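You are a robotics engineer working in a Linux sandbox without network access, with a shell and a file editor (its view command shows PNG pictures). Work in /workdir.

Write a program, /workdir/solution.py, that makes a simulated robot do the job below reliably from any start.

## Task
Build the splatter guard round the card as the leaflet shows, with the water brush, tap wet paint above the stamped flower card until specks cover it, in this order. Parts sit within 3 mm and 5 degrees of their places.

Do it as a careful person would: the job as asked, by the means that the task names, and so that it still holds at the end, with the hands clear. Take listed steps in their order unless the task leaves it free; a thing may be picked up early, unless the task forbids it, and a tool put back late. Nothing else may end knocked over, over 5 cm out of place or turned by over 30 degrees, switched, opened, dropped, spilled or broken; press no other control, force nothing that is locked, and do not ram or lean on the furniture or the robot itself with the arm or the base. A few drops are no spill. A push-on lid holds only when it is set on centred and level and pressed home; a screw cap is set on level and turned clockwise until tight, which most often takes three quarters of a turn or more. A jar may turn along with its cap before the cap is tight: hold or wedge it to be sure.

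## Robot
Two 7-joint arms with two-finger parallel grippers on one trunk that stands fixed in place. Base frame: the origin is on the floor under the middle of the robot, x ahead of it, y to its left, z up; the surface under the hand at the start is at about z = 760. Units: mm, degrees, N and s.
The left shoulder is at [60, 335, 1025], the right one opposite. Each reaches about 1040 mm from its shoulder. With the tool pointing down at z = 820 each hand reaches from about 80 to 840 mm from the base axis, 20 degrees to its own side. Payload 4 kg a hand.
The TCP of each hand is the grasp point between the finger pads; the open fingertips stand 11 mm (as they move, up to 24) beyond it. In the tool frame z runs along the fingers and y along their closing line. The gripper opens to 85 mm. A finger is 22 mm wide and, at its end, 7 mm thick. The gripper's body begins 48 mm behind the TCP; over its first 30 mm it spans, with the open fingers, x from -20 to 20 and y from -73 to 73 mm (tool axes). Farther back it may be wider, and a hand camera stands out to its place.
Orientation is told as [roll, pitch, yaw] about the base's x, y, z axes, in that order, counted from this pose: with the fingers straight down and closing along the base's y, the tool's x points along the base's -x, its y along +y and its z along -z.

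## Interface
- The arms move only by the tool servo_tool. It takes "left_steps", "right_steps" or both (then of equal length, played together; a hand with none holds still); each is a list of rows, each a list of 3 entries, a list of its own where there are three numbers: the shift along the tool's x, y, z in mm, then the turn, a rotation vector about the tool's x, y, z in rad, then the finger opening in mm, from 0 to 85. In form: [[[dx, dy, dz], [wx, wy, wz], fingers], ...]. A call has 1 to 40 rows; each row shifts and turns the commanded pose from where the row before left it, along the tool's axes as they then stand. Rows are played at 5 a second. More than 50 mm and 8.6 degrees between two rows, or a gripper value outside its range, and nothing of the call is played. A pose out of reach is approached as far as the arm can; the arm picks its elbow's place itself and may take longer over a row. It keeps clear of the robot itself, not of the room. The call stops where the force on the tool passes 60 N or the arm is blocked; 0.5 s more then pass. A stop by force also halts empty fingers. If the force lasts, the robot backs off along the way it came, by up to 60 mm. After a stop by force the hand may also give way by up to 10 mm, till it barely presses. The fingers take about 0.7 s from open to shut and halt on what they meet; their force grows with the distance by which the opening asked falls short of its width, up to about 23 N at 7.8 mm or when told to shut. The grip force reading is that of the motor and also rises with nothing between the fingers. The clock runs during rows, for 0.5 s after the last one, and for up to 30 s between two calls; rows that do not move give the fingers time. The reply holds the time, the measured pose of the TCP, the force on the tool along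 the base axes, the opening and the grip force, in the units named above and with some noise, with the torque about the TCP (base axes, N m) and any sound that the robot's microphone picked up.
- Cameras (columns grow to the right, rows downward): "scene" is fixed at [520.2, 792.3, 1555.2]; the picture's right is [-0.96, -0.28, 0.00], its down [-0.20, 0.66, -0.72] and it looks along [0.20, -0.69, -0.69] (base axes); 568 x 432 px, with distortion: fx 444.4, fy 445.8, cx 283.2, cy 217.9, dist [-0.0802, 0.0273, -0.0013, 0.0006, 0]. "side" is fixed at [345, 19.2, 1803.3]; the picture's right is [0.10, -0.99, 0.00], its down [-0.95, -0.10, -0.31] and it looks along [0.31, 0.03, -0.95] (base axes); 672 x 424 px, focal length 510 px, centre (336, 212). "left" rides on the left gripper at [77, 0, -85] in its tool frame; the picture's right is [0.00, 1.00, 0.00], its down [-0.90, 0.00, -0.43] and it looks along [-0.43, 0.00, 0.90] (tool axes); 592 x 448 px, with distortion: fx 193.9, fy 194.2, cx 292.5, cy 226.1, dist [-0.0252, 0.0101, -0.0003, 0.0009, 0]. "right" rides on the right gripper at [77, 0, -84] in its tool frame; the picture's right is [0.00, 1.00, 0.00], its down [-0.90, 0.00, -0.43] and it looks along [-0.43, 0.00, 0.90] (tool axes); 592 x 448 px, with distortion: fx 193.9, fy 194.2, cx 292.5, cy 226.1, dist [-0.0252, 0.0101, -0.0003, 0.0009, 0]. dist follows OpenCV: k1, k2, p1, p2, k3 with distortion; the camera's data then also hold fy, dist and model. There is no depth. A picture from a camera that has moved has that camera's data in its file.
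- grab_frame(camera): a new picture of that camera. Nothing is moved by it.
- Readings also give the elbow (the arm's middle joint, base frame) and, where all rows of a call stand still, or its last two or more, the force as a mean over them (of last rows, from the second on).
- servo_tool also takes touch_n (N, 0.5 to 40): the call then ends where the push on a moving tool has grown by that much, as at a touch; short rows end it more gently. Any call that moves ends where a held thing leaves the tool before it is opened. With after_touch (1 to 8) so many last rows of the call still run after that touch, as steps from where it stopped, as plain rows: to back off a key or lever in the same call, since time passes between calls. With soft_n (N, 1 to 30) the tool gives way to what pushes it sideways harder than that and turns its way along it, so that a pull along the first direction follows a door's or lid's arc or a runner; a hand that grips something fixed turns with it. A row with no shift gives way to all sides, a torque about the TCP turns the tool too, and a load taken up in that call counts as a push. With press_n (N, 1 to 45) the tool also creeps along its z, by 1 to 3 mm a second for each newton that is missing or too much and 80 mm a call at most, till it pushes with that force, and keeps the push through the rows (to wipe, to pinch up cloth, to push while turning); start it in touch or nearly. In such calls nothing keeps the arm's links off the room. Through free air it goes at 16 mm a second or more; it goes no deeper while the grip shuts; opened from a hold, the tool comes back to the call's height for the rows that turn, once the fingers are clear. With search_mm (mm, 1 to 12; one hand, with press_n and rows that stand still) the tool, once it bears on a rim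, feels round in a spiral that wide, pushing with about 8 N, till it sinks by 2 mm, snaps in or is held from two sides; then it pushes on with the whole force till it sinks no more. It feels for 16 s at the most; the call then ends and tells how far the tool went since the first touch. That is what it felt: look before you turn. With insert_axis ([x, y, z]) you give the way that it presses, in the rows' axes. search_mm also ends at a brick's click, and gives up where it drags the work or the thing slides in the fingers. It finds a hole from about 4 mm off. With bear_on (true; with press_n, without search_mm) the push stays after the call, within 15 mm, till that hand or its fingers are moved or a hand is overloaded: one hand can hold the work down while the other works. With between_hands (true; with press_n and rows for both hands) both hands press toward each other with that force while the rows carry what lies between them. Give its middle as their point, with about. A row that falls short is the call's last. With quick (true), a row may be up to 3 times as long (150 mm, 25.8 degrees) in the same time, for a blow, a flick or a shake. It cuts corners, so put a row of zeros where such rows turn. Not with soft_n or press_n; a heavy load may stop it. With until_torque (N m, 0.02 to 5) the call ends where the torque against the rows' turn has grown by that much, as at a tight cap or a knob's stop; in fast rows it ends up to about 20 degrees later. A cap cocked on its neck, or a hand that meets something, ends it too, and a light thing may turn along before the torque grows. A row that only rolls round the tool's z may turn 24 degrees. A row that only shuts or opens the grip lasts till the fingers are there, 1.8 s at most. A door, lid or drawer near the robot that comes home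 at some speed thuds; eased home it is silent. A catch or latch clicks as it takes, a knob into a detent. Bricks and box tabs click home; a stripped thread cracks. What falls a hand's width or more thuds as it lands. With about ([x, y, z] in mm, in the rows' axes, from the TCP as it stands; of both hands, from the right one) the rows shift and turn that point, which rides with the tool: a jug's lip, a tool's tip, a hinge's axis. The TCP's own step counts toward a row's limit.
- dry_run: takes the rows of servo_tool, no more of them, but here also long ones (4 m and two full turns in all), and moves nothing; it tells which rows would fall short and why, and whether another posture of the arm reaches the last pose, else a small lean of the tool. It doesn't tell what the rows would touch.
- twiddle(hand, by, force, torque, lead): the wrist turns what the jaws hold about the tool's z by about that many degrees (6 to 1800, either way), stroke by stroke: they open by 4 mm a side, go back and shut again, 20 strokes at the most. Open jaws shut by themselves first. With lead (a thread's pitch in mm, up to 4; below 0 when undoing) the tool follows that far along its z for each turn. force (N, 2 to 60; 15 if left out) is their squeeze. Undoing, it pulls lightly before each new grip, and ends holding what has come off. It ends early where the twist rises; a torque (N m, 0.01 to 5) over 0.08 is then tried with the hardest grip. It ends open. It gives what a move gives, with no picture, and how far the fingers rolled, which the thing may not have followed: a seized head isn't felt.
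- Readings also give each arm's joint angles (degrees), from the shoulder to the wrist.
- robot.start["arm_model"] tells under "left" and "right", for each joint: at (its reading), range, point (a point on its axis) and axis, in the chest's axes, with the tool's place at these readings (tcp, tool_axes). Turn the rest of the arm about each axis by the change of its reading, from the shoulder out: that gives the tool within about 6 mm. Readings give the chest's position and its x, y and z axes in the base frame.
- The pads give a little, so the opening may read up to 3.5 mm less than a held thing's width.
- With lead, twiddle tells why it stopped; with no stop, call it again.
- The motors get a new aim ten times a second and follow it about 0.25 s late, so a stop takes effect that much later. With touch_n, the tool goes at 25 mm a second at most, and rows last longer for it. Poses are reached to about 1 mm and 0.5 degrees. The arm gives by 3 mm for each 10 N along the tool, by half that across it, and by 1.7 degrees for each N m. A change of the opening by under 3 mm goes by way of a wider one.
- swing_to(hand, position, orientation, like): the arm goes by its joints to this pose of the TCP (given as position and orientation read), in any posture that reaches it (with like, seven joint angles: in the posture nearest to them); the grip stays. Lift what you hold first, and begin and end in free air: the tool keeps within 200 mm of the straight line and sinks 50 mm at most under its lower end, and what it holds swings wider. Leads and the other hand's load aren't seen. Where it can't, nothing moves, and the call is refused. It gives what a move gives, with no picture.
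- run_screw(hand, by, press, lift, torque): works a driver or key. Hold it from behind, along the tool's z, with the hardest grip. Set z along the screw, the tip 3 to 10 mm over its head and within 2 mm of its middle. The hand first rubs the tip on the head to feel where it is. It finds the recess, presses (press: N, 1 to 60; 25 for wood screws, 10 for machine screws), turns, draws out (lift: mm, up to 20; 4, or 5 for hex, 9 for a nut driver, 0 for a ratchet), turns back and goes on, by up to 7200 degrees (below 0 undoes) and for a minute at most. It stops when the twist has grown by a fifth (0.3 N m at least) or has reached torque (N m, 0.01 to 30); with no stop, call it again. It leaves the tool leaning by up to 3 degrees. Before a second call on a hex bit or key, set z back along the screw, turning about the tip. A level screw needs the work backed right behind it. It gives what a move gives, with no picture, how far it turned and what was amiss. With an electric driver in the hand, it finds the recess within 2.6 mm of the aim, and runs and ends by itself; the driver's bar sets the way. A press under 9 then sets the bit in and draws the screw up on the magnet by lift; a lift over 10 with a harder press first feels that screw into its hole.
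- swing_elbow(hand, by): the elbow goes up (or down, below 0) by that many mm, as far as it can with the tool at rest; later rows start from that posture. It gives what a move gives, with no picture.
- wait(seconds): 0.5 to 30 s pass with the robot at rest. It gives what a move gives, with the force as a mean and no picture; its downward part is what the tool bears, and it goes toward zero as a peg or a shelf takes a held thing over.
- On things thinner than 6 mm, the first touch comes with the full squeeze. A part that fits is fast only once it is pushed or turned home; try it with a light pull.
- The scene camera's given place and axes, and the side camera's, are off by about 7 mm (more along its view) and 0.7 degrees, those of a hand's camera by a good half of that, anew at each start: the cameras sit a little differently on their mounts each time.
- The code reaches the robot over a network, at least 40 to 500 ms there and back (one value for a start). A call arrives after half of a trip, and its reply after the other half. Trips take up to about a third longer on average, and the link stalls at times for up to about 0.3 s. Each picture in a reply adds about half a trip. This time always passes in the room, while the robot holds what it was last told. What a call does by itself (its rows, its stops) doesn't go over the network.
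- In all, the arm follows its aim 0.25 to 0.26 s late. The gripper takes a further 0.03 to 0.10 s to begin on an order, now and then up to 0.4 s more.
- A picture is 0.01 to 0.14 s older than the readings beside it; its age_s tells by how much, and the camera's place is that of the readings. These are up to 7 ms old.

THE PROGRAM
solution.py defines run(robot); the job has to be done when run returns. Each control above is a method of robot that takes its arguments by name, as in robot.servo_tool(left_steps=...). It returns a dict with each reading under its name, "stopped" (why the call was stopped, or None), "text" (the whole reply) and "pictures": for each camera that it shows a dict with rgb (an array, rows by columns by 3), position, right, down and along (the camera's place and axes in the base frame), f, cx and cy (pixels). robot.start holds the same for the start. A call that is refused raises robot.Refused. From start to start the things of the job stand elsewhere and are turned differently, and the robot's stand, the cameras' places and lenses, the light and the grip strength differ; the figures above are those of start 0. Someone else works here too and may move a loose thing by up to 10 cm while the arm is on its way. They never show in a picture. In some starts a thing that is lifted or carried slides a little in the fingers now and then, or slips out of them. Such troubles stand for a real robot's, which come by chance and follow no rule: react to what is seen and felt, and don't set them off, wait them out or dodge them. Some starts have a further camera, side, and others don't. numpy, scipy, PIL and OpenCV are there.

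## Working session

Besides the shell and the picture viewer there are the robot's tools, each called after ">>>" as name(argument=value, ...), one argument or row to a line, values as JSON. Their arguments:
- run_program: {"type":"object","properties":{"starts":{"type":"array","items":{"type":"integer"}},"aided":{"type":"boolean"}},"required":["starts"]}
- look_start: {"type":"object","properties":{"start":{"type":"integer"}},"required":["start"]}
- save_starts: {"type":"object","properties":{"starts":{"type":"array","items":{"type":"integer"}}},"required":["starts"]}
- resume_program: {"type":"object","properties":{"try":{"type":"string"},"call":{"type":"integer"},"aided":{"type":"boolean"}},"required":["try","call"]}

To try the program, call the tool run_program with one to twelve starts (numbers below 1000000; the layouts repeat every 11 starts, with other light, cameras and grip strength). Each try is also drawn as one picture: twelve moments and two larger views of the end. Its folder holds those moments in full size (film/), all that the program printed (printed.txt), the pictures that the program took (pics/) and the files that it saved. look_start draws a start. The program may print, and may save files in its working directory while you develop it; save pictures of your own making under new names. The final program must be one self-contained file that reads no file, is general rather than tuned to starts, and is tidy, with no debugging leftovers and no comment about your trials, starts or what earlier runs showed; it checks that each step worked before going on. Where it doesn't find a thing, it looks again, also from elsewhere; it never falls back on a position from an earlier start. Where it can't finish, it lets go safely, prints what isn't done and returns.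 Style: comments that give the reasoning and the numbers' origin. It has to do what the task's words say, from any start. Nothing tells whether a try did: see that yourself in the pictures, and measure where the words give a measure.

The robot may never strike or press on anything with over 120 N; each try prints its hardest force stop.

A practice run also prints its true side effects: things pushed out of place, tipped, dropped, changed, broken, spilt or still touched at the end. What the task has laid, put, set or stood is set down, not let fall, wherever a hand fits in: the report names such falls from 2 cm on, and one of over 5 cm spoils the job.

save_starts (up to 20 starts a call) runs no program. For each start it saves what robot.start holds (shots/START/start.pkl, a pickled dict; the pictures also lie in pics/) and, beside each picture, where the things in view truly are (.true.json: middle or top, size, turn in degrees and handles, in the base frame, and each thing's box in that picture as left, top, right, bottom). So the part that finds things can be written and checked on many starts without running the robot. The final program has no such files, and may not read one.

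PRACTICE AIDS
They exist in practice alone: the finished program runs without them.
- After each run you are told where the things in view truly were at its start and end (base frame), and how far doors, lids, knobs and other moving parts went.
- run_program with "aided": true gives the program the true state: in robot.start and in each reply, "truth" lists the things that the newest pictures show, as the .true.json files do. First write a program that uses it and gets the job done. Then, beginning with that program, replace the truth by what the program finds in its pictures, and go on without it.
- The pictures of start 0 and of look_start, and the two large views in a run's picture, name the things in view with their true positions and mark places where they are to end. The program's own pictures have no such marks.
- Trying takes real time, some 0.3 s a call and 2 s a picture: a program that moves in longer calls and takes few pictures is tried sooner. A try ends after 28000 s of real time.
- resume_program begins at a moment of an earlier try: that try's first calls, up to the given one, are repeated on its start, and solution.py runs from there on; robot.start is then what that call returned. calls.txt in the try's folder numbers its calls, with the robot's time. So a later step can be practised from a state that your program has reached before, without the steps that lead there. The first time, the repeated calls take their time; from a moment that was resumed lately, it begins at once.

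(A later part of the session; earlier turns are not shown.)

```bash
cd /workdir && cat src/50* src/60*
```

```text
# ---------------------------------------------------------------- moving the arms

HOLD = None                 # in a list of waypoints: a row that stands still
REST = [HOLD, HOLD]         # lets the arm come to rest, so that its reading fits the next picture
OTHER = {"left": "right", "right": "left"}
UPPER_ARM, FOREARM = 421.0, 314.0       # from the arm model
USUAL_POSTURE = [-25, 11, 0, 103, 0, 56, 0]     # elbow up, wrist bent down, the rolling joints mid-range


def middle_twist(hand, T):
    """The twist that has the last joint mid-range: the forearm's heading, elbow a little outward."""
    return heading(T[:3, 3] - WRIST * T[:3, 2] - SHOULDER[hand]) + (-20 if hand == "left" else 20)


def unwound(hand, T, last_joint=0.0):
    """The pose's twist, give or take whole turns, that goes best with this angle of the last joint."""
    near = middle_twist(hand, T) + (-last_joint if hand == "left" else last_joint)
    return near + wrap(lean_and_twist(T)[1] - near)


def strain(hand, T):
    """How awkward a tool pose is for the arm: about 0 if easy, over 1 near a joint's end."""
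    wrist = T[:3, 3] - WRIST * T[:3, 2] - SHOULDER[hand]
    d = np.linalg.norm(wrist)
    if not 270 < d < 728 or wrist[0] < 60:
        return 100.0
    along = (UPPER_ARM ** 2 - FOREARM ** 2 + d ** 2) / (2 * d)
    w = wrist / d
    up = unit(Z - w * w[2])
    swing = np.radians([-50, -25, 0, 25, 50])[:, None]
    elbow = along * w + np.sqrt(UPPER_ARM ** 2 - along ** 2) * (np.cos(swing) * up + np.sin(swing) * np.cross(w, up))
    bend = np.degrees(np.arccos(np.clip(unit(wrist - elbow) @ T[:3, 2], -1, 1))).min()     # joint 6 ends at 117
    twist = abs(wrap(lean_and_twist(T)[1] - middle_twist(hand, T)))                           # joint 7 at 175
    ends = np.array([(d - 620) / 95, (400 - d) / 105, (bend - 70) / 40, (twist - 50) / 105])
    return float(np.maximum(ends, 0).max() ** 3)


class Arms:
    """Turns lists of waypoints into servo rows. A waypoint is a pose, a finger opening or HOLD."""

    def __init__(self, robot):
        self.robot, self.last = robot, robot.start
        self.eyes = {hand: Eye() for hand in OTHER}
        self.order = {hand: min(85.0, self.opening(hand)) for hand in OTHER}
        self.aim, self.twist = {}, {}
        for hand in OTHER:
            self.resync(hand)

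    def measured(self, hand):
        axes = Rotation.from_euler("xyz", self.last[hand + "_orientation"], degrees=True).as_matrix()
        return pose(self.last[hand + "_position"], axes @ np.diag([-1.0, 1.0, -1.0]))

    def opening(self, hand):
        return max(float(self.last[hand + "_gripper_width"]), 0.0)

    def force(self, hand):
        return np.array(self.last[hand + "_force"], float)

    def path(self, hand, way, step=45.0, swing=8.0):
        """Pose, twist and opening along the waypoints, at most `step` mm and `swing` degrees apart."""
        path = [(self.aim[hand], self.twist[hand], self.order[hand])]
        for goal in way:
            T, twist, opening = path[-1]
            if np.ndim(goal) == 0:
                path.append((T, twist, opening if goal is HOLD else float(goal)))
                continue
            (lean, now), (new_lean, new) = lean_and_twist(T), lean_and_twist(goal)
            now = twist + wrap(now - twist)
            by = wrap(new - now) if abs(wrap(new - now)) < 12 else unwound(hand, goal) - now
            n = int(np.ceil(max(apart(T, goal)[0] / step, np.hypot(np.linalg.norm(new_lean - lean), by) / swing, 1)))
            while True:
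                shares = np.arange(1, n + 1) / n
                poses = [leaning(T[:3, 3] + f * (goal - T)[:3, 3], lean + f * (new_lean - lean), now + f * by) for f in shares]
                if max(apart(a, b)[1] for a, b in zip([T] + poses, poses)) <= swing + 0.3:
                    break
                n += 1
            path += [(U, now + f * by, opening) for U, f in zip(poses, shares)]
        return path

    @staticmethod
    def rows(path):
        steps = [as_nudge(inv(a[0]) @ b[0]) for a, b in zip(path, path[1:])]
        return [[s[:3].tolist(), np.radians(s[3:]).tolist(), end[2]] for s, end in zip(steps, path[1:])]

    def go_both(self, ways, step=45.0, swing=8.0, **options):
        """Play the hands' waypoints together; returns why they were stopped, or None."""
        plans = {}
        for hand, way in ways.items():
            path = self.path(hand, way, step, swing)
            plans[hand] = self.rows(path)
            self.aim[hand], self.twist[hand], self.order[hand] = path[-1]
        count = max(map(len, plans.values()))
        for hand, rows in plans.items():
            rows += [[[0, 0, 0], [0, 0, 0], self.order[hand]]] * (count - len(rows))
        for first in range(0, count, 40):
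            self.last = self.robot.servo_tool(**{h + "_steps": rows[first:first + 40] for h, rows in plans.items()}, **options)
            if self.last["stopped"]:
                break
        if self.last["stopped"] or "out of reach" in self.last["text"]:
            for hand in plans:
                self.resync(hand)
        elif not options:
            # Each move ends some 0.7 mm off at random, and the sum of the rows drifts: follow the mean.
            for hand in plans:
                if len(ways[hand]) > 1 and ways[hand][-1] is HOLD and np.linalg.norm(self.force(hand)) < 2.5:
                    self.aim[hand] = self.aim[hand] @ nudge(0.35 * as_nudge(inv(self.aim[hand]) @ self.measured(hand)))
        return self.last["stopped"]

    def go(self, hand, *way, **options):
        return self.go_both({hand: way}, **options)

    def resync(self, hand):
        """Count the next steps from where the tool is, not from where it was sent."""
        self.aim[hand] = self.measured(hand)
        self.twist[hand] = unwound(hand, self.aim[hand], self.last[hand + "_joint angles"][6])

    def step(self, hand, by, *after, **options):
        return self.go(hand, shift(*by) @ self.aim[hand], *after, **options)

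    def touch(self, hand, by, newtons, speed=6.0):
        """Move until something pushes back; a stop comes 0.25 s late, so the speed sets the overshoot."""
        start = self.aim[hand]
        stopped = self.step(hand, by, step=speed / 5, touch_n=newtons)
        if stopped:     # the robot leaves its aim on the line, as far along as the tool got
            self.aim[hand] = shift(*(unit(by) * (unit(by) @ (self.measured(hand) - start)[:3, 3]))) @ start
        return stopped is not None

    def raise_elbow(self, hand):
        with contextlib.suppress(self.robot.Refused):
            self.last = self.robot.swing_elbow(hand=hand, by=150)
            self.resync(hand)

    def untangle(self, hand):
        if np.abs(np.subtract(self.last[hand + "_joint angles"], USUAL_POSTURE))[:6].max() > 45:
            with contextlib.suppress(self.robot.Refused):
                self.last = self.robot.swing_to(hand=hand, position=list(self.last[hand + "_position"]),
                                                orientation=list(self.last[hand + "_orientation"]), like=USUAL_POSTURE)
                self.resync(hand)

    def look(self, hand):
        data = self.robot.grab_frame(camera=hand)["pictures"][hand]
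        hands = [(self.measured(hand), finger_boxes(self.opening(hand))),
                 (self.measured(OTHER[hand]), hand_boxes(self.opening(OTHER[hand]), 4))]
        return Picture(data, self.eyes[hand], self.opening(hand), hands, self.measured(hand) @ CAMERA)


def viewing(target, distance, tilt=0.0, toward=0.0, twist=0.0):
    """The tool pose with this lean and twist whose camera looks at the target from that far."""
    T = tool((0, 0, 0), tilt, toward, twist)
    return shift(*(target - apply(T @ CAMERA, [0, 0, distance]))) @ T


def gap(T, boxes, points):
    """The least distance from the points to boxes that stand at pose T; below 0 where one is inside."""
    local = apply(inv(T), points)
    local = local[((local > boxes[:, 0].min(0) - 40) & (local < boxes[:, 1].max(0) + 40)).all(1)].astype(np.float32)
    least = 40.0
    for low, high in boxes.astype(np.float32):
        out = np.maximum(low - local, local - high)
        out = out[(out[:, 0] < least) & (out[:, 1] < least) & (out[:, 2] < least)]
        if len(out):
            least = min(least, (np.linalg.norm(np.maximum(out, 0), axis=1) + np.minimum(out.max(1), 0)).min())
    return float(least)


def lowest(T, boxes):
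    return float((T[2, 3] + np.minimum(boxes[:, 0] * T[2, :3], boxes[:, 1] * T[2, :3]).sum(1)).min())



# ---------------------------------------------------------------- handling things

SLIDE = 22      # how far a thing may slide in the fingers and still be held: the width of a pad


class Thing:
    """A shape at pose T: in the base frame, or in the tool frame of the hand that holds it."""

    def __init__(self, shape, T):
        self.shape, self.T = shape, T
        self.hand = self.grasp = None
        self.lost = False       # then T is only where it was last
        self.failures = 0


@functools.lru_cache(maxsize=None)
def hand_skin(opening):
    return skin(hand_boxes(opening, 2), 11.0)


def cheapest(costs, n):
    return sorted((c for c in costs if c[0] < 50), key=first)[:n]


def meeting(spot, clearance, left, right):
    """Cost and pose of a thing at which the two hands can both have their grasp on it."""
    if any(gap(a.T @ shift(z=-back), hand_boxes(a.width + 16, 3), apply(b.T, hand_skin(b.width))) < clearance
           for back in (0, 35) for a, b in ((left, right), (right, left))):
        return np.inf, None
    # The hands point at each other across the robot's middle, and both a little ahead or down.
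    own = jaws((0, 0, 0), left.T[:3, 2] + right.T[:3, 2] + 0.01 * left.T[:3, 0], right.T[:3, 2] - left.T[:3, 2])
    best = np.inf, None
    for pitch, roll, ahead in itertools.product((0, 30, 60), (-25, 0, 25), (0, 70)):
        H = shift(*spot) @ shift(ahead) @ turn(X, roll) @ jaws((0, 0, 0), slant(pitch), Y) @ inv(own)
        cost = strain("left", H @ left.T) + strain("right", H @ right.T) + ahead / 700
        cost += sum(10 * max((H @ g.T)[2, 2] + 0.2, 0) for g in (left, right))     # no hand from below
        best = min(best, (cost, H), key=first)
    return best


class Bench(Arms):
    """The arms among the things on the table."""

    def __init__(self, robot):
        super().__init__(robot)
        self.things = []
        self.home = self.board = None       # home: the rail's pose at the start
        self.light = 11.4       # 1.6 short of the brush's width gives about 5 N

    def add(self, shape, T):
        self.things.append(Thing(shape, T))
        return self.things[-1]

    def where(self, thing):
        return self.measured(thing.hand) @ thing.T if thing.hand else thing.T

    def load(self, hand):
        return next((thing for thing in self.things if thing.hand == hand), None)

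    def floor(self, place):
        if self.board and np.abs(apply(inv(self.board.T), place)[:2]).max() < 115:
            return BOARD_TOP
        x, y, _ = apply(inv(self.home), place)
        return MAT if x > -304 and y > -234 else TABLE

    def screens(self, *but):
        """What may hide a thing from a camera."""
        return [(self.where(t), t.shape.cores) for t in self.things
                if t not in but and not t.lost and t.shape not in (LEAFLET, CARD)]

    # ------------------------------------------------------------ keeping clear

    def obstacles(self, hand, *but, other_hand=True):
        clouds = [apply(self.where(t), t.shape.skin) for t in self.things
                  if t not in but and not t.lost and t.shape is not CARD and (t.hand is None or t.hand != hand and other_hand)]
        if other_hand:
            clouds.append(apply(self.aim[OTHER[hand]], hand_skin(round(self.opening(OTHER[hand])))))
        return np.vstack(clouds)

    def room(self, T, opening, points, load=None, slide=SLIDE):
        bodies = [(T, hand_boxes(round(opening)))]
        if load:        # as it hangs, and as it would after a slide down the pads
            bodies += [(T @ shift(-k * T[2, 0], 0, -k * T[2, 2]) @ load.T, load.shape.boxes) for k in (0, slide)]
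        return min(min(gap(U, boxes, points), lowest(U, boxes) - self.floor(U[:3, 3])) for U, boxes in bodies)

    def route(self, hand, goal):
        """The lowest way to the goal that stays 15 clear of everything, or as clear as its ends are."""
        start, points, load = self.aim[hand], self.obstacles(hand), self.load(hand)
        opening = self.opening(hand) if load else self.order[hand]
        ends = [(T[:3, 3], self.room(T, opening, points, load)) for T in (start, goal)]
        best = -np.inf, None
        for up, back in ((None, 0), (0, 0), (30, 0), (60, 0), (30, 80), (100, 0), (100, 80), (60, 160), (150, 0), (150, 160)):
            way = [goal]
            if up is not None:
                top, near = max(start[2, 3], goal[2, 3]) + up, max(start[0, 3], goal[0, 3]) - back
                way = [shift(min(near - T[0, 3], 0), 0, top - T[2, 3]) @ T for T in (start, goal)] + way
            spare = np.inf
            for T, _, _ in self.path(hand, way, 25, 8)[1:]:
                need = min([15] + [room - 1 + 0.1 * np.linalg.norm(T[:3, 3] - at) for at, room in ends])
                spare = min(spare, self.room(T, opening, points, load) - need, 3 - min(strain(hand, T), 10))
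                if spare <= best[0]:
                    break
            best = max(best, (spare, way), key=first)
            if spare >= 0:
                break
        log("  tight route", hand, best[0]) if best[0] < 0 else None
        if best[0] < -12:
            raise Trouble(f"the {hand} hand has no clear way")
        return best[1]

    def move(self, hand, *way, **options):
        """A move that nothing should stop."""
        stopped = self.go(hand, *way, **options)
        self.check_holds()
        if stopped:
            raise Trouble(f"the {hand} hand was stopped: {stopped}")

    def check_holds(self):
        for hand in OTHER:
            thing = self.load(hand)
            if thing and (self.opening(hand) < 1 or self.last[hand + "_finger_force"] < 1.2):
                thing.T, thing.hand, thing.lost = self.where(thing), None, True
                self.go(hand, self.order[hand] + 6)
                raise Trouble(f"the {thing.shape.name} left the {hand} hand")

    def travel(self, hand, goal, opening=None):
        """The arm picks its own elbow, which can wander down to the table or run a joint to its end."""
        for remedy in (None, self.raise_elbow, self.park):
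            if remedy:
                remedy(hand)
            self.move(hand, *self.route(hand, goal), *([] if opening is None else [opening]), *REST)
            if max(apart(goal, self.measured(hand))) < 6:
                if self.last[hand + "_elbow"][2] < TABLE + 280:
                    self.raise_elbow(hand)
                return
        raise Trouble(f"the {hand} arm does not reach")

    def standpoint(self, hand, poses, opening, clearance):
< truncated lines 310-352 >
...extra in ((7, 0.8), (11, 0.3), (16, 0)):
            grasp = grasp._replace(opening=min(grasp.width + play, 85))
            cost = self.fitness(hand, thing.T @ grasp.T, grasp, points, 60) + grasp.cost + extra
            if cost >= best[0]:
                break
            best = cost, grasp
        return best

    def meeting(self, thing, taker, grasp, held, clearance=6, height=880):
        """Things change hands low and near where they were picked up, but never over the guard."""
        spot = 500, np.clip(self.where(thing)[1, 3] - 20, -150, self.home[1, 3] - 170), height
        return meeting(spot, clearance, **{taker: grasp, OTHER[taker]: held})

    def offer(self, thing, taker, grasp):
        """Hold the thing out to the other hand."""
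        held, points = thing.grasp._replace(T=inv(thing.T)), self.obstacles(taker, other_hand=False)
        for height in range(860, 1000, 20):
            H = self.meeting(thing, taker, grasp, held, 2, height)[1]
            if H is None:
                raise Trouble(f"the {thing.shape.name} sits badly in the hand")
            if min(self.room(H @ held.T, held.opening, points, thing), self.room(H @ grasp.T, grasp.opening, points)) > 20:
                break
        self.make_way(taker)
        self.travel(thing.hand, H @ held.T)

    def plan(self, thing, ends, last):
        """The cheapest chain of (hand, grasp) that leaves the thing in the hand `last`.

        `ends` gives the cost of each grasp for what is to be done next.
        """
        every, other = GRASPS[thing.shape], OTHER[last]
        starts = {hand: [] for hand in OTHER}
        if thing.hand:
            starts[thing.hand] = [(0.0, thing.grasp._replace(T=inv(thing.T), plain=inv(thing.T)))]
        else:
            points = self.obstacles(last, thing, other_hand=False)
            points = points[points[:, 2] > min(self.floor(thing.T[:3, 3]), lowest(thing.T, thing.shape.boxes) + 1) + 0.5]
            starts = {hand: cheapest([self.pick_cost(hand, thing, g, points) for g in every], 150) for hand in OTHER}
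        plains = {id(g.plain): g for g in every + [g for _, g in starts[last] if thing.hand]}
        final = {key: ends(g) for key, g in plains.items()}
        finals = cheapest([(final[id(g.plain)] + g.cost, g) for g in every if not g.feel], 48)
        best = min([(cost + final[id(g.plain)], [g]) for cost, g in starts[last]] + [(12.0, [])], key=first)

        def hand_over(best, chains):
            for cost, chain in sorted([(a + b + 1.5, [*chain, end]) for a, chain in chains for b, end in finals], key=first):
                if cost < best[0]:
                    best = min(best, (cost + self.meeting(thing, last, chain[-1], chain[-2])[0], chain), key=first)
            return best

        best = hand_over(best, [(cost, [g]) for cost, g in starts[other]])
        for cost, g in starts[last][:4] if best[0] > 6 else []:
            best = hand_over(best, cheapest([(cost + 1.5 + m.cost + self.meeting(thing, other, m, g)[0], [g, m]) for m in every if not m.feel], 8))
        if not best[1]:
            if not thing.hand:
                self.drag_clear(thing)
            raise Trouble(f"no hand can get at the {thing.shape.name}")
        log("plan", thing.shape.name, best[0], [(brief(g.T), g.opening) for g in best[1]])
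        chain = [g._replace(plain=g.T) for g in best[1][:-1]] + best[1][-1:]      # only the last grasp renames
        return list(zip((last, other, last)[-len(chain):], chain))[bool(thing.hand):]

    # ------------------------------------------------------------ measuring things again

    def confirm(self, thing, pictures):
        """Measure a thing that lies still, or learn that someone has moved it."""
        # Moved along its length, it would still fit by its long edges.
        length = thing.shape.boxes[:, 1, 0].max()
        moved = [thing.T @ shift(x) for x in 8 * np.arange(-length // 8, length // 8 + 1)]
        T, score = refit(thing.shape, thing.T, moved, pictures, (2, 2, 0.2, 0.1, 0.1, 2), self.screens(thing))
        if score < 0.45:
            thing.lost = True
            raise Trouble(f"the {thing.shape.name} is not where it was")
        thing.T = T

    def inspect(self, thing, pictures):
        """Measure a held thing: it can slide over the pads and pivot between them."""
        hand = self.measured(thing.hand)
        # Held by two edges, it can also rock; the pads' faces keep anything else square.
        rocks = thing.grasp.width > 50 or thing.grasp.width == 26
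        freedom = (1, 0.1, 1, 1 if rocks else 0.1, 1, 0.1)
        # Rival poses, in steps of 7 mm and 7 degrees: first the likely ones, then all.
        likely = [(x, 0, z, 0, a, 0) for x, z, a in itertools.product((-1, 0, 1), repeat=3)]
        likely += [(*(-k * unit(hand[2, :3] * (1, 0, 1))), 0, 0, 0) for k in (2, 3, 4)]
        likely += [(0, 0, 0, k, 0, 0) for k in (-3, -2, -1, 1, 2, 3) if rocks]
        for steps in (likely, itertools.product(range(-2, 3), [0], range(-2, 4), [0], range(-4, 5), [0])):
            slid = [hand @ shift(z=12) @ nudge(7 * np.array(step)) @ shift(z=-12) @ thing.T for step in steps]
            T, score = refit(thing.shape, self.where(thing), slid, pictures, freedom, self.screens(thing), hand[:3, :3])
            if score > (0.35 if thing.shape is BRUSH else 0.58):    # the brush's clear barrel shows few edges
                break
        if score < 0.3:
            raise Trouble(f"the {thing.shape.name} can't be made out in the {thing.hand} hand")
        # The fingers hide most of a post, so it is known better from where it stood.
        if thing.shape is not POST or max(apart(T, self.where(thing))) > 1.2:
            thing.T = inv(hand) @ T

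    # ------------------------------------------------------------ taking hold and letting go

    def pinch(self, hand):
        """Hold the brush with about 5.5 N: much more pumps water from its barrel, less lets it creep out.

        The left hand sets this by feel. The right one holds the stiff head, which is 1 mm thinner.
        """
        for _ in range(4):
            self.go(hand, 15, self.light - (hand == "right"), *REST)
            excess = self.last[hand + "_finger_force"] - 5.5
            log("  pinch", hand, self.light, excess + 5.5, self.opening(hand))
            if abs(excess) < 1 or excess < -4.3 or hand == "right":
                break
            self.light = float(np.clip(self.light + excess / 5, 10.3, 11.8))
        return excess > -4.3

    def grip(self, hand, thing, grasp):
        """Close the fingers, which stand round the thing, and open those of the hand that had it."""
        giver, T = thing.hand, self.where(thing) @ grasp.T
        self.settle(hand, T)
        if grasp.feel:      # nearly shut first, as the fingertips swing down while they close
            self.move(hand, grasp.width + 6)
            self.touch(hand, 9 * T[:3, 2], 2)
        stood = self.measured(hand)
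        if thing.shape is BRUSH:
            self.move(hand, 19)     # by steps, as the pads' impact also pumps
            held = self.pinch(hand)
        else:
            self.go(hand, 0, 0)
            held = max(grasp.width - 4.5, 1) < self.opening(hand) < grasp.width + (6 if giver else 3.5)
        if not held:
            thing.lost = giver is None
            raise Trouble(f"the fingers missed the {thing.shape.name}")
        # The pads centre and square the thing; along them it stays as it stood.
        thing.T = nudge(as_nudge(inv(stood) @ T) * [1, 0, 1, 0, 1, 0]) @ inv(grasp.plain)
        thing.hand, thing.grasp = hand, grasp
        if giver:
            self.move(giver, min(self.opening(giver) + 16, 85), HOLD)

    def take(self, hand, thing, grasp):
        """Come in along the fingers and grip a thing that lies still or is held out by the other hand."""
        giver = thing.hand
        self.travel(hand, self.where(thing) @ grasp.T @ shift(z=-55), grasp.opening)
        expected = self.where(thing)
        if giver:
            self.inspect(thing, [self.look(hand), self.look(giver)])
        else:
            self.confirm(thing, [self.look(hand)])
        if max(apart(expected, self.where(thing))) > 8:
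            raise Trouble(f"the {thing.shape.name} has shifted, so the grasp is to be chosen anew")
        T = self.where(thing) @ grasp.T
        self.move(hand, T @ shift(z=-40), step=12)
        if self.go(hand, T, *REST, step=5, touch_n=8) and apart(T, self.measured(hand))[0] > 3:
            thing.lost = giver is None
            raise Trouble(f"the fingers met something on their way to the {thing.shape.name}")
        self.grip(hand, thing, grasp)
        if giver:
            self.move(giver, self.aim[giver] @ shift(z=-70), step=15)

    def lift(self, hand):
        """Straight up, until the load is out of any slot or groove even if it slides."""
        thing, points = self.load(hand), self.obstacles(hand, other_hand=False)
        free = (up for up in range(20, 80, 10) if gap(shift(z=up) @ self.where(thing), thing.shape.boxes, points) > 4)
        self.move(hand, shift(z=next(free, 80) + SLIDE) @ self.aim[hand], step=8)

    def fetch(self, thing, ends, last="left", lift=True):
        """Get the thing into the hand `last`, by way of the other one if need be."""
        for hand in OTHER:
            if self.last[hand + "_joint angles"][5] < -25:      # a wrist bent upward may come down the wrong way round
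                self.park(hand)
        for hand, grasp in self.plan(thing, ends, last):
            if thing.hand:
                self.offer(thing, hand, grasp)
                self.take(hand, thing, grasp)
            else:
                self.make_way(OTHER[hand])
                self.take(hand, thing, grasp)
                if lift or hand != last:
                    self.lift(hand)

    def release(self, hand):
        thing = self.load(hand)
        thing.T, thing.hand = self.where(thing), None
        self.move(hand, min(thing.grasp.width + 16, 85), HOLD, self.aim[hand] @ shift(z=-50), *REST, step=12)

    def set_down(self, hand, T):
        """Lower the load from above the pose T until the table takes it, and let go."""
        thing = self.load(hand)
        self.travel(hand, shift(z=SLIDE + 15) @ T @ inv(thing.T))
        with contextlib.suppress(Trouble):
            self.inspect(thing, [self.look(hand)])
        self.move(hand, shift(z=10) @ T @ inv(thing.T), HOLD, step=8)
        self.touch(hand, (0, 0, -12), 2.5)
        self.check_holds()
        self.release(hand)

    # ------------------------------------------------------------ after a mishap

    def back_off(self):
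        """Get both hands into free air: an empty one back along its fingers, then a full one straight up."""
        for hand in sorted(OTHER, key=lambda hand: bool(self.load(hand))):
            self.resync(hand)
            with contextlib.suppress(Trouble):
                if self.room(self.aim[hand], self.opening(hand), self.obstacles(hand), self.load(hand)) > 25:
                    continue
                if self.load(hand):
                    self.lift(hand)
                else:
                    opening = min(max(self.order[hand], self.opening(hand) + 6), 85)
                    self.move(hand, opening, HOLD, self.aim[hand] @ shift(z=-55), step=12)

    def drag(self, thing, motions, opening=0):
        """Press the fingertips on a thing and draw it along, by the first of the motions that a hand has room for."""
        own, points = apply(thing.T, thing.shape.skin), self.obstacles("left", thing, other_hand=False)
        tops = [p for p in own[::5] if own[np.linalg.norm((own - p)[:, :2], axis=1) < 14, 2].max() < p[2] + 5]
        length = thing.shape.skin[:, 0].max()
        spots = [min(tops, key=lambda p: np.linalg.norm(p - apply(thing.T, k * length * X) - 10 * Z)) for k in (0, -0.4, 0.4, -0.8, 0.8)]
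        thing.lost = True
        for motion, spot, twist, hand in itertools.product(motions, spots, range(-90, 90, 15), OTHER):
            T = tool(spot + fingertip(opening) * Z, twist=wrap(heading(thing.T[:3, 0]) + twist, 180))
            way = [shift(z=50) @ T, T, shift(*(motion @ T - T)[:3, 3] / 2) @ T, motion @ T]
            if all(strain(hand, U) < 1.2 and gap(U, hand_boxes(opening, 3), points) > 3 for U in way):
                log("drag", thing.shape.name, hand, brief(T), brief(motion @ T))
                self.make_way(OTHER[hand])
                self.travel(hand, way[0], opening)
                self.move(hand, shift(z=12) @ T, HOLD, step=10)
                if self.touch(hand, (0, 0, -18), 2):
                    self.go(hand, motion @ self.aim[hand], step=5, swing=3, press_n=3)      # under what slides the mat
                    self.resync(hand)
                self.move(hand, shift(z=60) @ self.aim[hand], step=10)
                return

    def drag_clear(self, thing):
        """Draw a thing that is hemmed in 70 mm along, where it runs into least and ends up most in the open."""
        points, boxes = self.obstacles("left", thing, other_hand=False), thing.shape.boxes
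        points = points[(points[:, 2] > lowest(thing.T, boxes) + 2) & inside(thing.T, boxes, points, 110)]

        def cost(way):
            met = np.any([inside(shift(*(far * way)) @ thing.T, boxes, points) for far in np.arange(6, 70, 2.5)], 0)
            return 5 * met.sum() + inside(shift(*(70 * way)) @ thing.T, boxes, points, 35).sum()

        ways = [bearing(heading(thing.T[:3, 0]) + a) for a in range(0, 360, 30)]
        self.drag(thing, [shift(*(70 * way)) for way in sorted(ways, key=cost) if thing.T[0, 3] + 70 * way[0] > 400][:5])

    def put_aside(self, hand):
        """Set the load down as it hangs, on a free spot near the robot, to be found and taken anew."""
        thing, points = self.load(hand), self.obstacles(hand, other_hand=False)
        self.make_way(OTHER[hand])
        poses = []
        for x, y, tilt, twist in itertools.product((430, 380, 500), range(-300, 301, 100), (0, 30, 60), (0, 90, -90)):
            T = tool((x, y, 0), tilt, twist, twist)
            T[2, 3] = self.floor(T[:3, 3]) - min(lowest(T @ thing.T, thing.shape.boxes), lowest(T, hand_boxes(0)) - 4)
            room = min(gap(T, hand_boxes(85), points), gap(T @ thing.T, thing.shape.boxes, points))
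            poses.append((40 - room + 20 * strain(hand, T) + 0.5 * (T @ thing.T)[2, 3], T @ thing.T))
        self.set_down(hand, min(poses, key=first)[1])
        thing.lost = True

    def stand_clear(self):
        """End with both hands empty and away from the work."""
        if not self.things:     # they haven't come near the table yet
            return
        self.back_off()
        for hand in OTHER:
            with contextlib.suppress(Trouble, self.robot.Refused):
                if self.load(hand):
                    self.put_aside(hand)
                if self.room(self.aim[hand], self.opening(hand), self.obstacles(hand)) < 35:
                    self.park(hand)
```

```bash
cd /workdir && sed -n 58,73p runs/067_start130/log.txt | cut -c1-220; echo; sed -n 145,155p runs/067_start125/log.txt | cut -c1-220; echo; sed -n 244,257p runs/067_start122/log.txt | cut -c1-260; grep -h "pinch right" runs/067*/log.txt | awk '{print $3,$4,$5}' | sort | head -80 | tr '\n' ';'
```

```text
search post 0.93 [ 622.1 -355.1  799.6] rpy[-0.4  0.  49.9]
  found 0.93 [ 622.1 -355.1  799.6] rpy[-0.4  0.  49.9] ('TRUE', [([622.0, -355.0, 801.0], -130.0, 0), ([558.0, -364.0, 801.0], -77.0, 0)])
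plan brush 2.48 [('[52.   0.  19.4] rpy[180.   0. 180.]', 29), ('[-23.9   0.    0. ] rpy[90. 10. 90.]', 29)]
#33 t71.4  L8 [448.5, 479.2, 1000.1] F[1.0, -0.4, -0.1] w85.2 q[30, 21, 73, 105, -30, 63, -8] e1415   cpu20.7
#34 t74.3 swing_to L0 [448.2, 479.6, 1000.3] F[-0.3, -0.3, -0.3] w85.2 {'position': [448.5, 479.2, 1000.1], 'orientation': [8.7, 4.9, -119.5], 'like': [-25.0, 11.0, 0.0, 103.0, 0.0, 56.0, 0.0]}  
#35 t81.3  R27 [559.2, 19.5, 843.3] F[0.3, 0.1, -0.6] w28.8 q[46, 53, 21, 63, -15, 68, -26] e1278   
#36 pic right 
  refit brush [ 0.52 -0.12  0.01 -0.    0.02  0.46] 0.85 rival []
#37 t82.6  R2 [557.0, 18.9, 828.9] F[-0.2, -0.1, -0.5] w28.8   
#38 t85.2  R10 [558.4, 15.9, 788.5] F[0.8, 0.4, 0.9] w28.8 {'touch_n': 8.0}  
#39 t86.2  R1 [558.4, 15.9, 788.5] F[0.1, 0.3, 0.2] w19.1   
#40 t87.7  R4 [557.9, 16.7, 788.8] F[-0.3, 0.1, -0.6] w13.1   
  pinch right 11.4 13.3 13.1
#41 t89.8  R6 [557.6, 17.1, 830.9] F[-0.5, 0.6, -0.3] w10.1  {'stopped': 'stopped in row 6 (right hand): the held thing left the tool; the commanded '} 
#42 t90.8  R1 [557.6, 17.1, 830.8] F[-0.9, -0.8, 0.0] w15.9   
Traceback (most recent call last):

  tap pose (-40, 125) 130
#92 t180.5  R15 [566.0, 332.6, 924.6] F[1.0, -0.2, -0.3] w85.3 q[34, 71, -53, 83, -28, -60, -39] e1167   
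#93 t181.8  L3 [577.5, 459.6, 916.1] F[0.4, 0.6, -0.5] w13.1   
#94 t183.4  R5 [634.0, 386.6, 898.2] F[-0.3, 0.4, 0.0] w85.3   
  tap pose (-40, 125) 130
#95 t184.7  L3 [577.5, 459.5, 916.0] F[0.2, 0.1, -0.7] w13.1 R3 [627.6, 396.1, 902.1] F[-0.3, 0.3, 0.1] w85.3   
#96 t186.1  R1 [627.7, 396.1, 901.9] F[0.2, -0.4, 0.6] w19.7   
#97 t188.8  R4 [627.6, 396.0, 901.2] F[0.4, 0.3, -1.0] w12.4  {'stopped': 'stopped in row 4 (right hand): the held thing left the tool; the commanded '} 
  pinch right 11.8 6.2 12.4
#98 t189.6  L2 [577.8, 459.5, 916.3] F[0.5, -0.1, 0.2] w28.7  {'stopped': 'stopped in row 1 (right hand): the held thing left the tool; the commanded '} 
Traceback (most recent call last):

#156 t296.2  R3 [578.6, 444.9, 902.1] F[0.3, -0.6, 0.0] w85.6   
#157 t297.7  R3 [511.7, 391.4, 926.2] F[0.3, 1.1, -1.1] w85.6   
#158 t300.8  L12 [548.4, 559.7, 920.7] F[-0.6, 0.1, 0.6] w13.2 q[-55, 27, -22, 117, -68, 15, 101] e1399   
#159 pic left 
  refit palette [-0.23 -0.13 -0.07 -0.01  0.02  0.34] 0.96 rival []
#160 t306.9  L24 [546.8, 558.9, 911.7] F[0.3, 0.1, -0.9] w13.2 q[-79, 42, -61, 117, -104, -12, 146] e1342   
  tap pose (45, 12) 160
#161 t309.1  R7 [603.2, 270.2, 953.4] F[-0.6, -0.2, -0.3] w85.6   
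#162 t311.8  L12 [583.7, 467.6, 930.7] F[0.0, -0.2, 0.0] w13.2 q[-65, 115, -141, 105, -87, -88, 175] e851  {'left hand out of reach, approached as far as the arm can': 'row 6 (row 6: joint 7 at its end (1 is at the shoulder); short by 8.0 mm and 3.0 degrees)'}
#163 t312.9 swing_elbow L0 [584.0, 467.2, 930.9] F[0.5, -0.9, 0.1] w13.2 {'by': 150.0} {'left hand out of reach, approached as far as the arm can': 'row 1'} 
#164 t313.8  L7 [584.5, 466.2, 930.6] F[0.4, -0.3, -0.6] w13.2  {'left hand out of reach, approached as far as the arm can': 'row 1 (row 1: joint 7 at its end (1 is at the shoulder); short by 15.0 mm and 5.0 degrees)'} 
#165 t316.2  L8 [450.8, 481.6, 1000.5] F[-0.1, 0.7, 0.1] w13.2 q[-67, 68, -119, 102, -112, -104, 158] e1189   
#166 t318.9  L12 [551.7, 427.6, 963.8] F[-0.8, -0.2, -0.1] w13.2 q[-54, 112, -155, 103, -92, -105, 175] e867  {'left hand out of reach, approached as far as the arm can': 'row 7 (row 7: joint 7 at its end (1 is at the shoulder); short by 13.0 mm and 5.0 degree
Traceback (most recent call last):
10.36 6.1 12.2;10.36 7.2 12.7;10.36 8.3 13.1;10.36 9.1 11.9;10.48 6.7 12.0;10.48 7.3 13.2;10.48 8.3 12.6;10.48 8.5 13.5;10.56 5.0 12.5;10.56 7.3 12.8;10.6 4.4 12.8;10.6 4.4 13.0;10.6 4.9 12.5;10.6 5.6 12.0;10.6 5.7 12.5;10.6 5.8 12.0;10.6 5.8 12.5;10.6 5.9 13.1;10.6 6.6 13.6;10.6 6.8 12.9;10.6 7.3 12.9;10.62 4.3 12.6;10.62 6.3 12.4;10.62 7.8 12.3;10.62 9.4 12.3;10.68 8.9 12.5;10.8 7.2 12.3;10.8 8.2 12.8;10.84 3.4 12.0;10.96 5.3 11.9;10.96 7.1 12.1;10.96 9.7 12.9;11.02 3.9 12.4;11.02 4.8 12.1;11.02 5.0 12.1;11.18 7.8 12.6;11.2 4.9 12.2;11.2 6.0 12.8;11.2 6.6 13.0;11.22 5.6 12.5;11.22 5.7 13.0;11.36 4.8 12.6;11.36 5.3 12.9;11.4 13.3 12.5;11.4 13.3 13.1;11.4 3.8 12.3;11.4 5.2 13.3;11.4 5.9 12.3;11.4 6.2 13.4;11.4 6.9 12.7;11.4 7.7 12.3;11.42 4.3 11.9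;11.8 12.9 12.2;11.8 4.6 11.7;11.8 6.2 12.4;
```

```bash
cd /workdir && sed -n 138,185p src/60_bench.py; cat dev/devkit.py dev/common.py dev/t_noz.py
```

```text
        raise Trouble(f"the {hand} arm does not reach")

    def standpoint(self, hand, poses, opening, clearance):
        """The first of the poses that is clear and easy for the arm, else the easiest clear one, else None."""
        points, load = self.obstacles(hand), self.load(hand)
        for T in sorted(poses, key=lambda T: max(strain(hand, T), 0.6)):
            if strain(hand, T) < 1.3 and self.room(T, opening, points, load) > clearance:
                return T
        return None

    def park(self, hand):
        """To free air on the hand's own side, where the arm can swing back to its usual posture."""
        spot = tool((450, 480 * np.sign(SHOULDER[hand][1]), 1000), 10, 0, np.clip(self.twist[hand], -60, 60))
        self.move(hand, *self.route(hand, spot), HOLD)
        self.untangle(hand)

    def make_way(self, hand):
        if self.aim[hand][1, 3] * np.sign(SHOULDER[hand][1]) < 400:
            self.park(hand)

    def settle(self, hand, goal, tolerance=0.7):
        """Each move ends a little off, so repeat it until the fingers stand evenly round the goal."""
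        for _ in range(4):
            off = np.abs(apply(inv(goal), self.measured(hand)[:3, 3]))
            if off[1] < tolerance and off.max() < 2 * tolerance:
                break
            self.move(hand, goal, *REST)

    # ------------------------------------------------------------ choosing grasps

    def fitness(self, hand, T, grasp, points, lift):
        """The cost of standing at T with this grasp, coming in along the fingers and going up; inf if it can't."""
        if T[2, 2] > 0.05:
            return np.inf
        height = min(lowest(T, hand_boxes(w)) for w in (grasp.width, grasp.opening)) - self.floor(apply(T, 15 * Z))
        cost = max(strain(hand, T), strain(hand, shift(z=lift) @ T)) if height > 0.5 else np.inf
        if cost > 1.3:
            return np.inf
        boxes = hand_boxes(grasp.opening, 3)
        room = min(gap(T @ shift(z=-back), boxes, points) for back in (0, 25, 55))
        return cost + max(8 - room, 0) / 5 + max(5 - height, 0) / 5 if room > 1 else np.inf

    def pick_cost(self, hand, thing, grasp, points):
        """Where other things stand close, the fingers go in less wide open."""
        best = np.inf, grasp
        for play, extra in ((7, 0.8), (11, 0.3), (16, 0)):
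            grasp = grasp._replace(opening=min(grasp.width + play, 85))
            cost = self.fitness(hand, thing.T @ grasp.T, grasp, points, 60) + grasp.cost + extra

# ==== development only ====
import pickle, time, os
np.set_printoptions(precision=2, suppress=True, linewidth=200)
_LOG = open('log.txt', 'w', buffering=1)
def log(*a):
    print(*[np.round(x, 2) if isinstance(x, float) else x for x in a], file=_LOG)
def brief(T):
    return f"{np.round(T[:3,3],1)} rpy{np.round(Rotation.from_matrix(T[:3,:3]).as_euler('xyz',degrees=True),1)}"
class Spy:
    """logs calls, keeps pictures and the newest truth"""
    def __init__(s, robot):
        s.r, s.start, s.Refused, s.n, s.truth = robot, robot.start, robot.Refused, 0, robot.start.get('truth')
        s.seen = {}; s.read = robot.start; s.c0 = time.process_time()
    def __getattr__(s, name):
        def call(**kw):
            cpu = time.process_time() - s.c0
            r = getattr(s.r, name)(**kw); s.n += 1
            s.truth = r.get('truth', s.truth)
            for nm in {t['name'] for t in s.truth or []}: s.seen[nm]=[t for t in s.truth if t['name']==nm]
            if 't' in r:
                s.read = r
                hs = [h for h in OTHER if h + '_steps' in kw or kw.get('hand') == h] or ['left']
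                extra = {k: str(v)[:75 if k=='stopped' else 200] for k, v in r.items() if not k.startswith(('stopped in', 'left_', 'right_', 'chest', 'left joints', 'right joints')) and k not in ('text', 't', 'truth', 'pictures') and v}
                log(f"#{s.n+BASE} t{r['t']}", name if name != 'servo_tool' else '', *[f"{h[0].upper()}{len(kw.get(h+'_steps',[]))} {r[h+'_position']} F{r[h+'_force']} w{r[h+'_gripper_width']}" + (f" q{np.round(r[h+'_joint angles']).astype(int).tolist()} e{r[h+'_elbow'][2]:.0f}" if len(kw.get(h+'_steps',[]))>7 and 'touch_n' not in kw else '') for h in hs], {k: (np.round(np.array(v,float),2).tolist()) for k, v in kw.items() if 'steps' not in k and k!='hand'} or '', extra or '', f'cpu{cpu:.1f}' if cpu > 1 else '')
            elif name == 'grab_frame':
                pickle.dump(dict(r, read={k: v for k, v in s.read.items() if k not in ('pictures', 'truth')}), open(f'p{s.n+BASE:03d}.pkl', 'wb'))
                log(f"#{s.n+BASE} pic {kw['camera']}", f'cpu{cpu:.1f}' if cpu > 1 else '')
            elif 'fall short' in r['text']: log(f'#{s.n}', r['text'])
            s.c0 = time.process_time()
            return r
        return call
    def true(s, word):
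        return [(t['centre'], t.get('yaw'), t.get('tilt'), t.get('foot_top_z'), t.get('now')) for t in s.truth or [] if word in t['name']]
def save(s,name):
    ix=lambda t: None if t is None else s.things.index(t)
    pickle.dump(dict(eyes={h:(e.mount,e.gain) for h,e in s.eyes.items()},things=[dict(vars(t),shape=t.shape.name,grasp=t.grasp and tuple(t.grasp)) for t in s.things],
        refs={k:ix(v) for k,v in vars(s).items() if isinstance(v,Thing)},placed={k:ix(t) for k,t in s.placed.items()},
        rest={k:v for k,v in vars(s).items() if k not in ('robot','last','eyes','things','placed') and not isinstance(v,Thing)},read={k:v for k,v in s.last.items() if k not in('pictures','truth')}),open(f'{name}_{s.robot.n+BASE}.state','wb')); log('SAVED',name,'call',s.robot.n+BASE)
def restore(s,f):
    global BASE
    BASE=int(f.split('_')[-1][:-6])
    d=pickle.load(open(f,'rb')); sh={x.name:x for x in globals().values() if isinstance(x,Shape)}
    for h,e in s.eyes.items(): e.mount,e.gain=d['eyes'][h]
    for v in d['things']:
        t=s.add(None,None); vars(t).update(v,shape=sh[v['shape']],grasp=v['grasp'] and Grasp(*v['grasp']))
    vars(s).update(d['rest']); vars(s).update({k:s.things[i] for k,i in d['refs'].items()}); s.placed={k:s.things[i] for k,i in d['placed'].items()}
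BASE=0
def true_error(s,name):
    tr=getattr(s.robot,'seen',{}); w={POST:'post',SHORT:'short',LONG:'long',BRACE:'brace',ROD:'rod'}[STEPS[name][0]]
    r=tr.get('green guard rail'); c=[t for k,v in tr.items() if w in k for t in v]
    if not(r and c): return ''
    R=level(*r[0]['centre'][:2],777,r[0]['yaw']+90); e=[(apply(inv(R),t['centre'])-PLACES[name][:3,3]-[0,0,1.5*(w=='post')],t['yaw'],t.get('tilt')) for t in c]
    return *min(e,key=lambda x:np.linalg.norm(x[0])),r[0]['centre']
def true_brush(s):
    g=lambda n:[np.array(x['centre']) for x in s.robot.truth or [] if x['name']==n]
    b,f=g('water brush'),g('water brush tuft') or g('water brush head')
    if not(b and f): return ''
    L=inv(s.where(s.brush)); return apply(L,b[0]),apply(L,f[0])
_OLD=np.zeros((0,3))
def log_specks(s,p,frame,pts,counts,shares):
    global _OLD
    now=apply(inv(frame),pts); new=[q for q in now if not len(_OLD) or np.linalg.norm(_OLD-q,axis=1).min()>1.5]; _OLD=np.vstack([_OLD,*new])
    np.save(f'new{s.robot.n+BASE:03d}.npy',np.reshape(new,(-1,3)))
    G=apply(frame,plane_grid(np.arange(125,-125,-.4),np.arange(85,-85,-.4),0))
    cv2.imwrite(f'card{s.robot.n+BASE:03d}.png',np.clip(sample(p.balanced(),p.project(G),cv2.INTER_CUBIC),0,255).astype(np.uint8)[...,::-1])
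    log('  specks',len(now),'new',len(new),'mid',np.median(np.reshape(new or [[0,0,0]],(-1,3)),0)[:2].round(),'sd',np.std(np.reshape(new or [[0,0,0]],(-1,3)),0)[:2].round(),'cells',counts.T.tolist(),'shares',(shares.T*9.9).astype(int).tolist())
def true_thing(s,shape):
    w=shape.name.split()[0]
    return 'TRUE',[(t['centre'],t.get('yaw'),t.get('tilt')) for k,v in getattr(s.robot,'seen',{}).items() if w in k and 'cover' not in k for t in v]
import pickle,time,sys,glob,os
sys.path.insert(0,'/workdir/dev')
from mont import mont
for _f in sorted(glob.glob('/workdir/src/[1-8]*.py')): exec(compile(open(_f).read(),_f,'exec'))
np.set_printoptions(precision=2,suppress=True,linewidth=170)
def readpose(r,h): return pose(r[h+'_position'],Rotation.from_euler('xyz',r[h+'_orientation'],degrees=True).as_matrix()@np.diag([-1,1,-1.]))
def oldpic(f,eye):
    r=pickle.load(open(f,'rb'));h=list(r['pictures'])[0]
    if 'read' in r: return Picture(r['pictures'][h],eye,r['read'][h+'_gripper_width'],[(readpose(r['read'],k),hand_boxes(max(0,r['read'][k+'_gripper_width']),4)[:(-5 if k==h else 99)]) for k in SHOULDER],readpose(r['read'],h)@CAMERA)
    p=Picture(r['pictures'][h],eye,85);p.hands=[(p.stated@inv(CAMERA),finger_boxes(85))];return p
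def draw(p,items,size=360,others=(),pad=12,centre=None,half=None):
    q=np.vstack([p.project(apply(T,s.edges[:,:3])) for s,T in items])
    q=np.clip(q,0,[591,447]);c=(q.min(0)+q.max(0))/2;r=(q.max(0)-q.min(0)).max()/2+pad
    if centre is not None: c=p.project(np.array(centre,float));r=half
    k=size/(2*r);M=np.array([[k,0,-(c[0]-r)*k],[0,k,-(c[1]-r)*k]])
    im=cv2.warpAffine(np.clip(p.balanced(),0,255).astype(np.uint8)[...,::-1].copy(),M,(size,size),flags=cv2.INTER_CUBIC)
    for s,T in items:
        e,o=edges_in_view(s,T,p,others)
        for a,kind in zip(p.project(apply(T,e[:,:3]))@M[:,:2].T+M[:,2],e[:,12]): cv2.circle(im,(int(a[0]*8),int(a[1]*8)),7,(0,0,255) if kind!=2 else (0,255,0),-1,cv2.LINE_AA,3)
    return im
def log(*a): print(*[np.round(x, 2) if isinstance(x, float) else x for x in a])
def brief(T): return f"{np.round(T[:3,3],1)} rpy{np.round(Rotation.from_matrix(T[:3,:3]).as_euler('xyz',degrees=True),1)}"
def state(f):
    d=pickle.load(open(f,'rb')); E={h:Eye() for h in OTHER}
    for h in E: E[h].mount,E[h].gain=d['eyes'][h]
    return d,E
def pic(run,n,E):
    f=glob.glob(f'/workdir/runs/{run}*/p{n:03d}.pkl')[0]; r=pickle.load(open(f,'rb')); p=oldpic(f,E[list(r['pictures'])[0]]); p.truth=r.get('truth'); p.read=r['read']; return p
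def show(ims,cols,name='a'):
    f=f'/workdir/view/{name}.png'
    if os.path.exists(f): os.remove(f)
    cv2.imwrite(f,mont(ims,cols))
class Fake:
    def __init__(s,read): s.start=read; s.n=0
def job(statefile,read,src='/workdir/dev/job_a.py'):
    exec(open(src).read(),globals()); j=Job(Fake(read)); j.restore(statefile); return j
def survey_data(n,run='052'):
    R=f'{run}_start{n}'; d,E=state(f'/workdir/runs/{R}/a.state'); P={h:[] for h in OTHER}; tr={}
    for f in sorted(glob.glob(f'/workdir/runs/{R}/p*.pkl'))[2:]:
        p=pic(R,int(os.path.basename(f)[1:-4]),E); P['left' if p.eye is E['left'] else 'right'].append(p)
        for t in p.truth: tr[t['name'],tuple(np.round(np.array(t['centre'])/8))]=t
    return d,P,list(tr.values())
exec(open('/workdir/dev/common.py').read())
import re
d,E=state('/workdir/runs/059_start17/load_213.state'); L=open('runs/060_start17/log.txt').read()
ns=[int(x) for x in re.findall(r'#(\d+) pic right.*\n(?:  refit.*\n)+  nozzle',L)]; rows=[]; rng=np.random.default_rng(0); res=collections.defaultdict(list)
for n in ns:
    p=pic('060',n,E); tr={t['name']:np.array(t['centre']) for t in p.truth}
    b,f=tr['water brush'],tr['water brush tuft']; H=readpose(p.read,'left')
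    x=unit(f-b); y=unit(H[:3,1]-x*(x@H[:3,1])); T=pose(b,np.column_stack([x,y,np.cross(x,y)]))
    G=np.stack(np.meshgrid(np.arange(30,125,.2),[0],np.arange(-7,7,.2),indexing='ij'),-1)[:,0].transpose(1,0,2)
    rows.append((255*np.clip(sample(p.balanced(),p.project(apply(T,G)))/255,0,1)**.6).astype(np.uint8)[...,::-1].copy())
    for dz in (-2.5,-1.5,0,1.5,2.5):
        xs=np.arange(-25,25,.5)
        for name,aft,lat in (('old',5,[0]),('long',10,[0]),('lat',5,[-2,-1,0,1,2]),('longlat',9,[-2,-1,0,1,2])):
            line=apply(T,np.outer(93.5+xs,X)[:,None,None]+np.outer(np.array(lat)+dz,Z)[:,None]+np.outer(np.arange(-11,aft)+.5,X))
            red=sample(p.map('log'),p.project(line))[...,0]
            for nm,rise in ((name,red[...,11:].mean(2)-red[...,:11].mean(2)),(name+'abs',red[...,11:].mean(2)-2*red[...,:11].mean(2))):
                rise=rise.max(1); res[nm].append((xs[rise.argmax()],rise[abs(xs)<3].max()-rise[abs(xs)>7].max()))
for k,v in res.items(): v=np.array(v); print(k,(abs(v[:,0])>2.5).sum(),np.median(v[:,0]),np.percentile(v[:,1],[0,5,50]))
show(rows,3)
```

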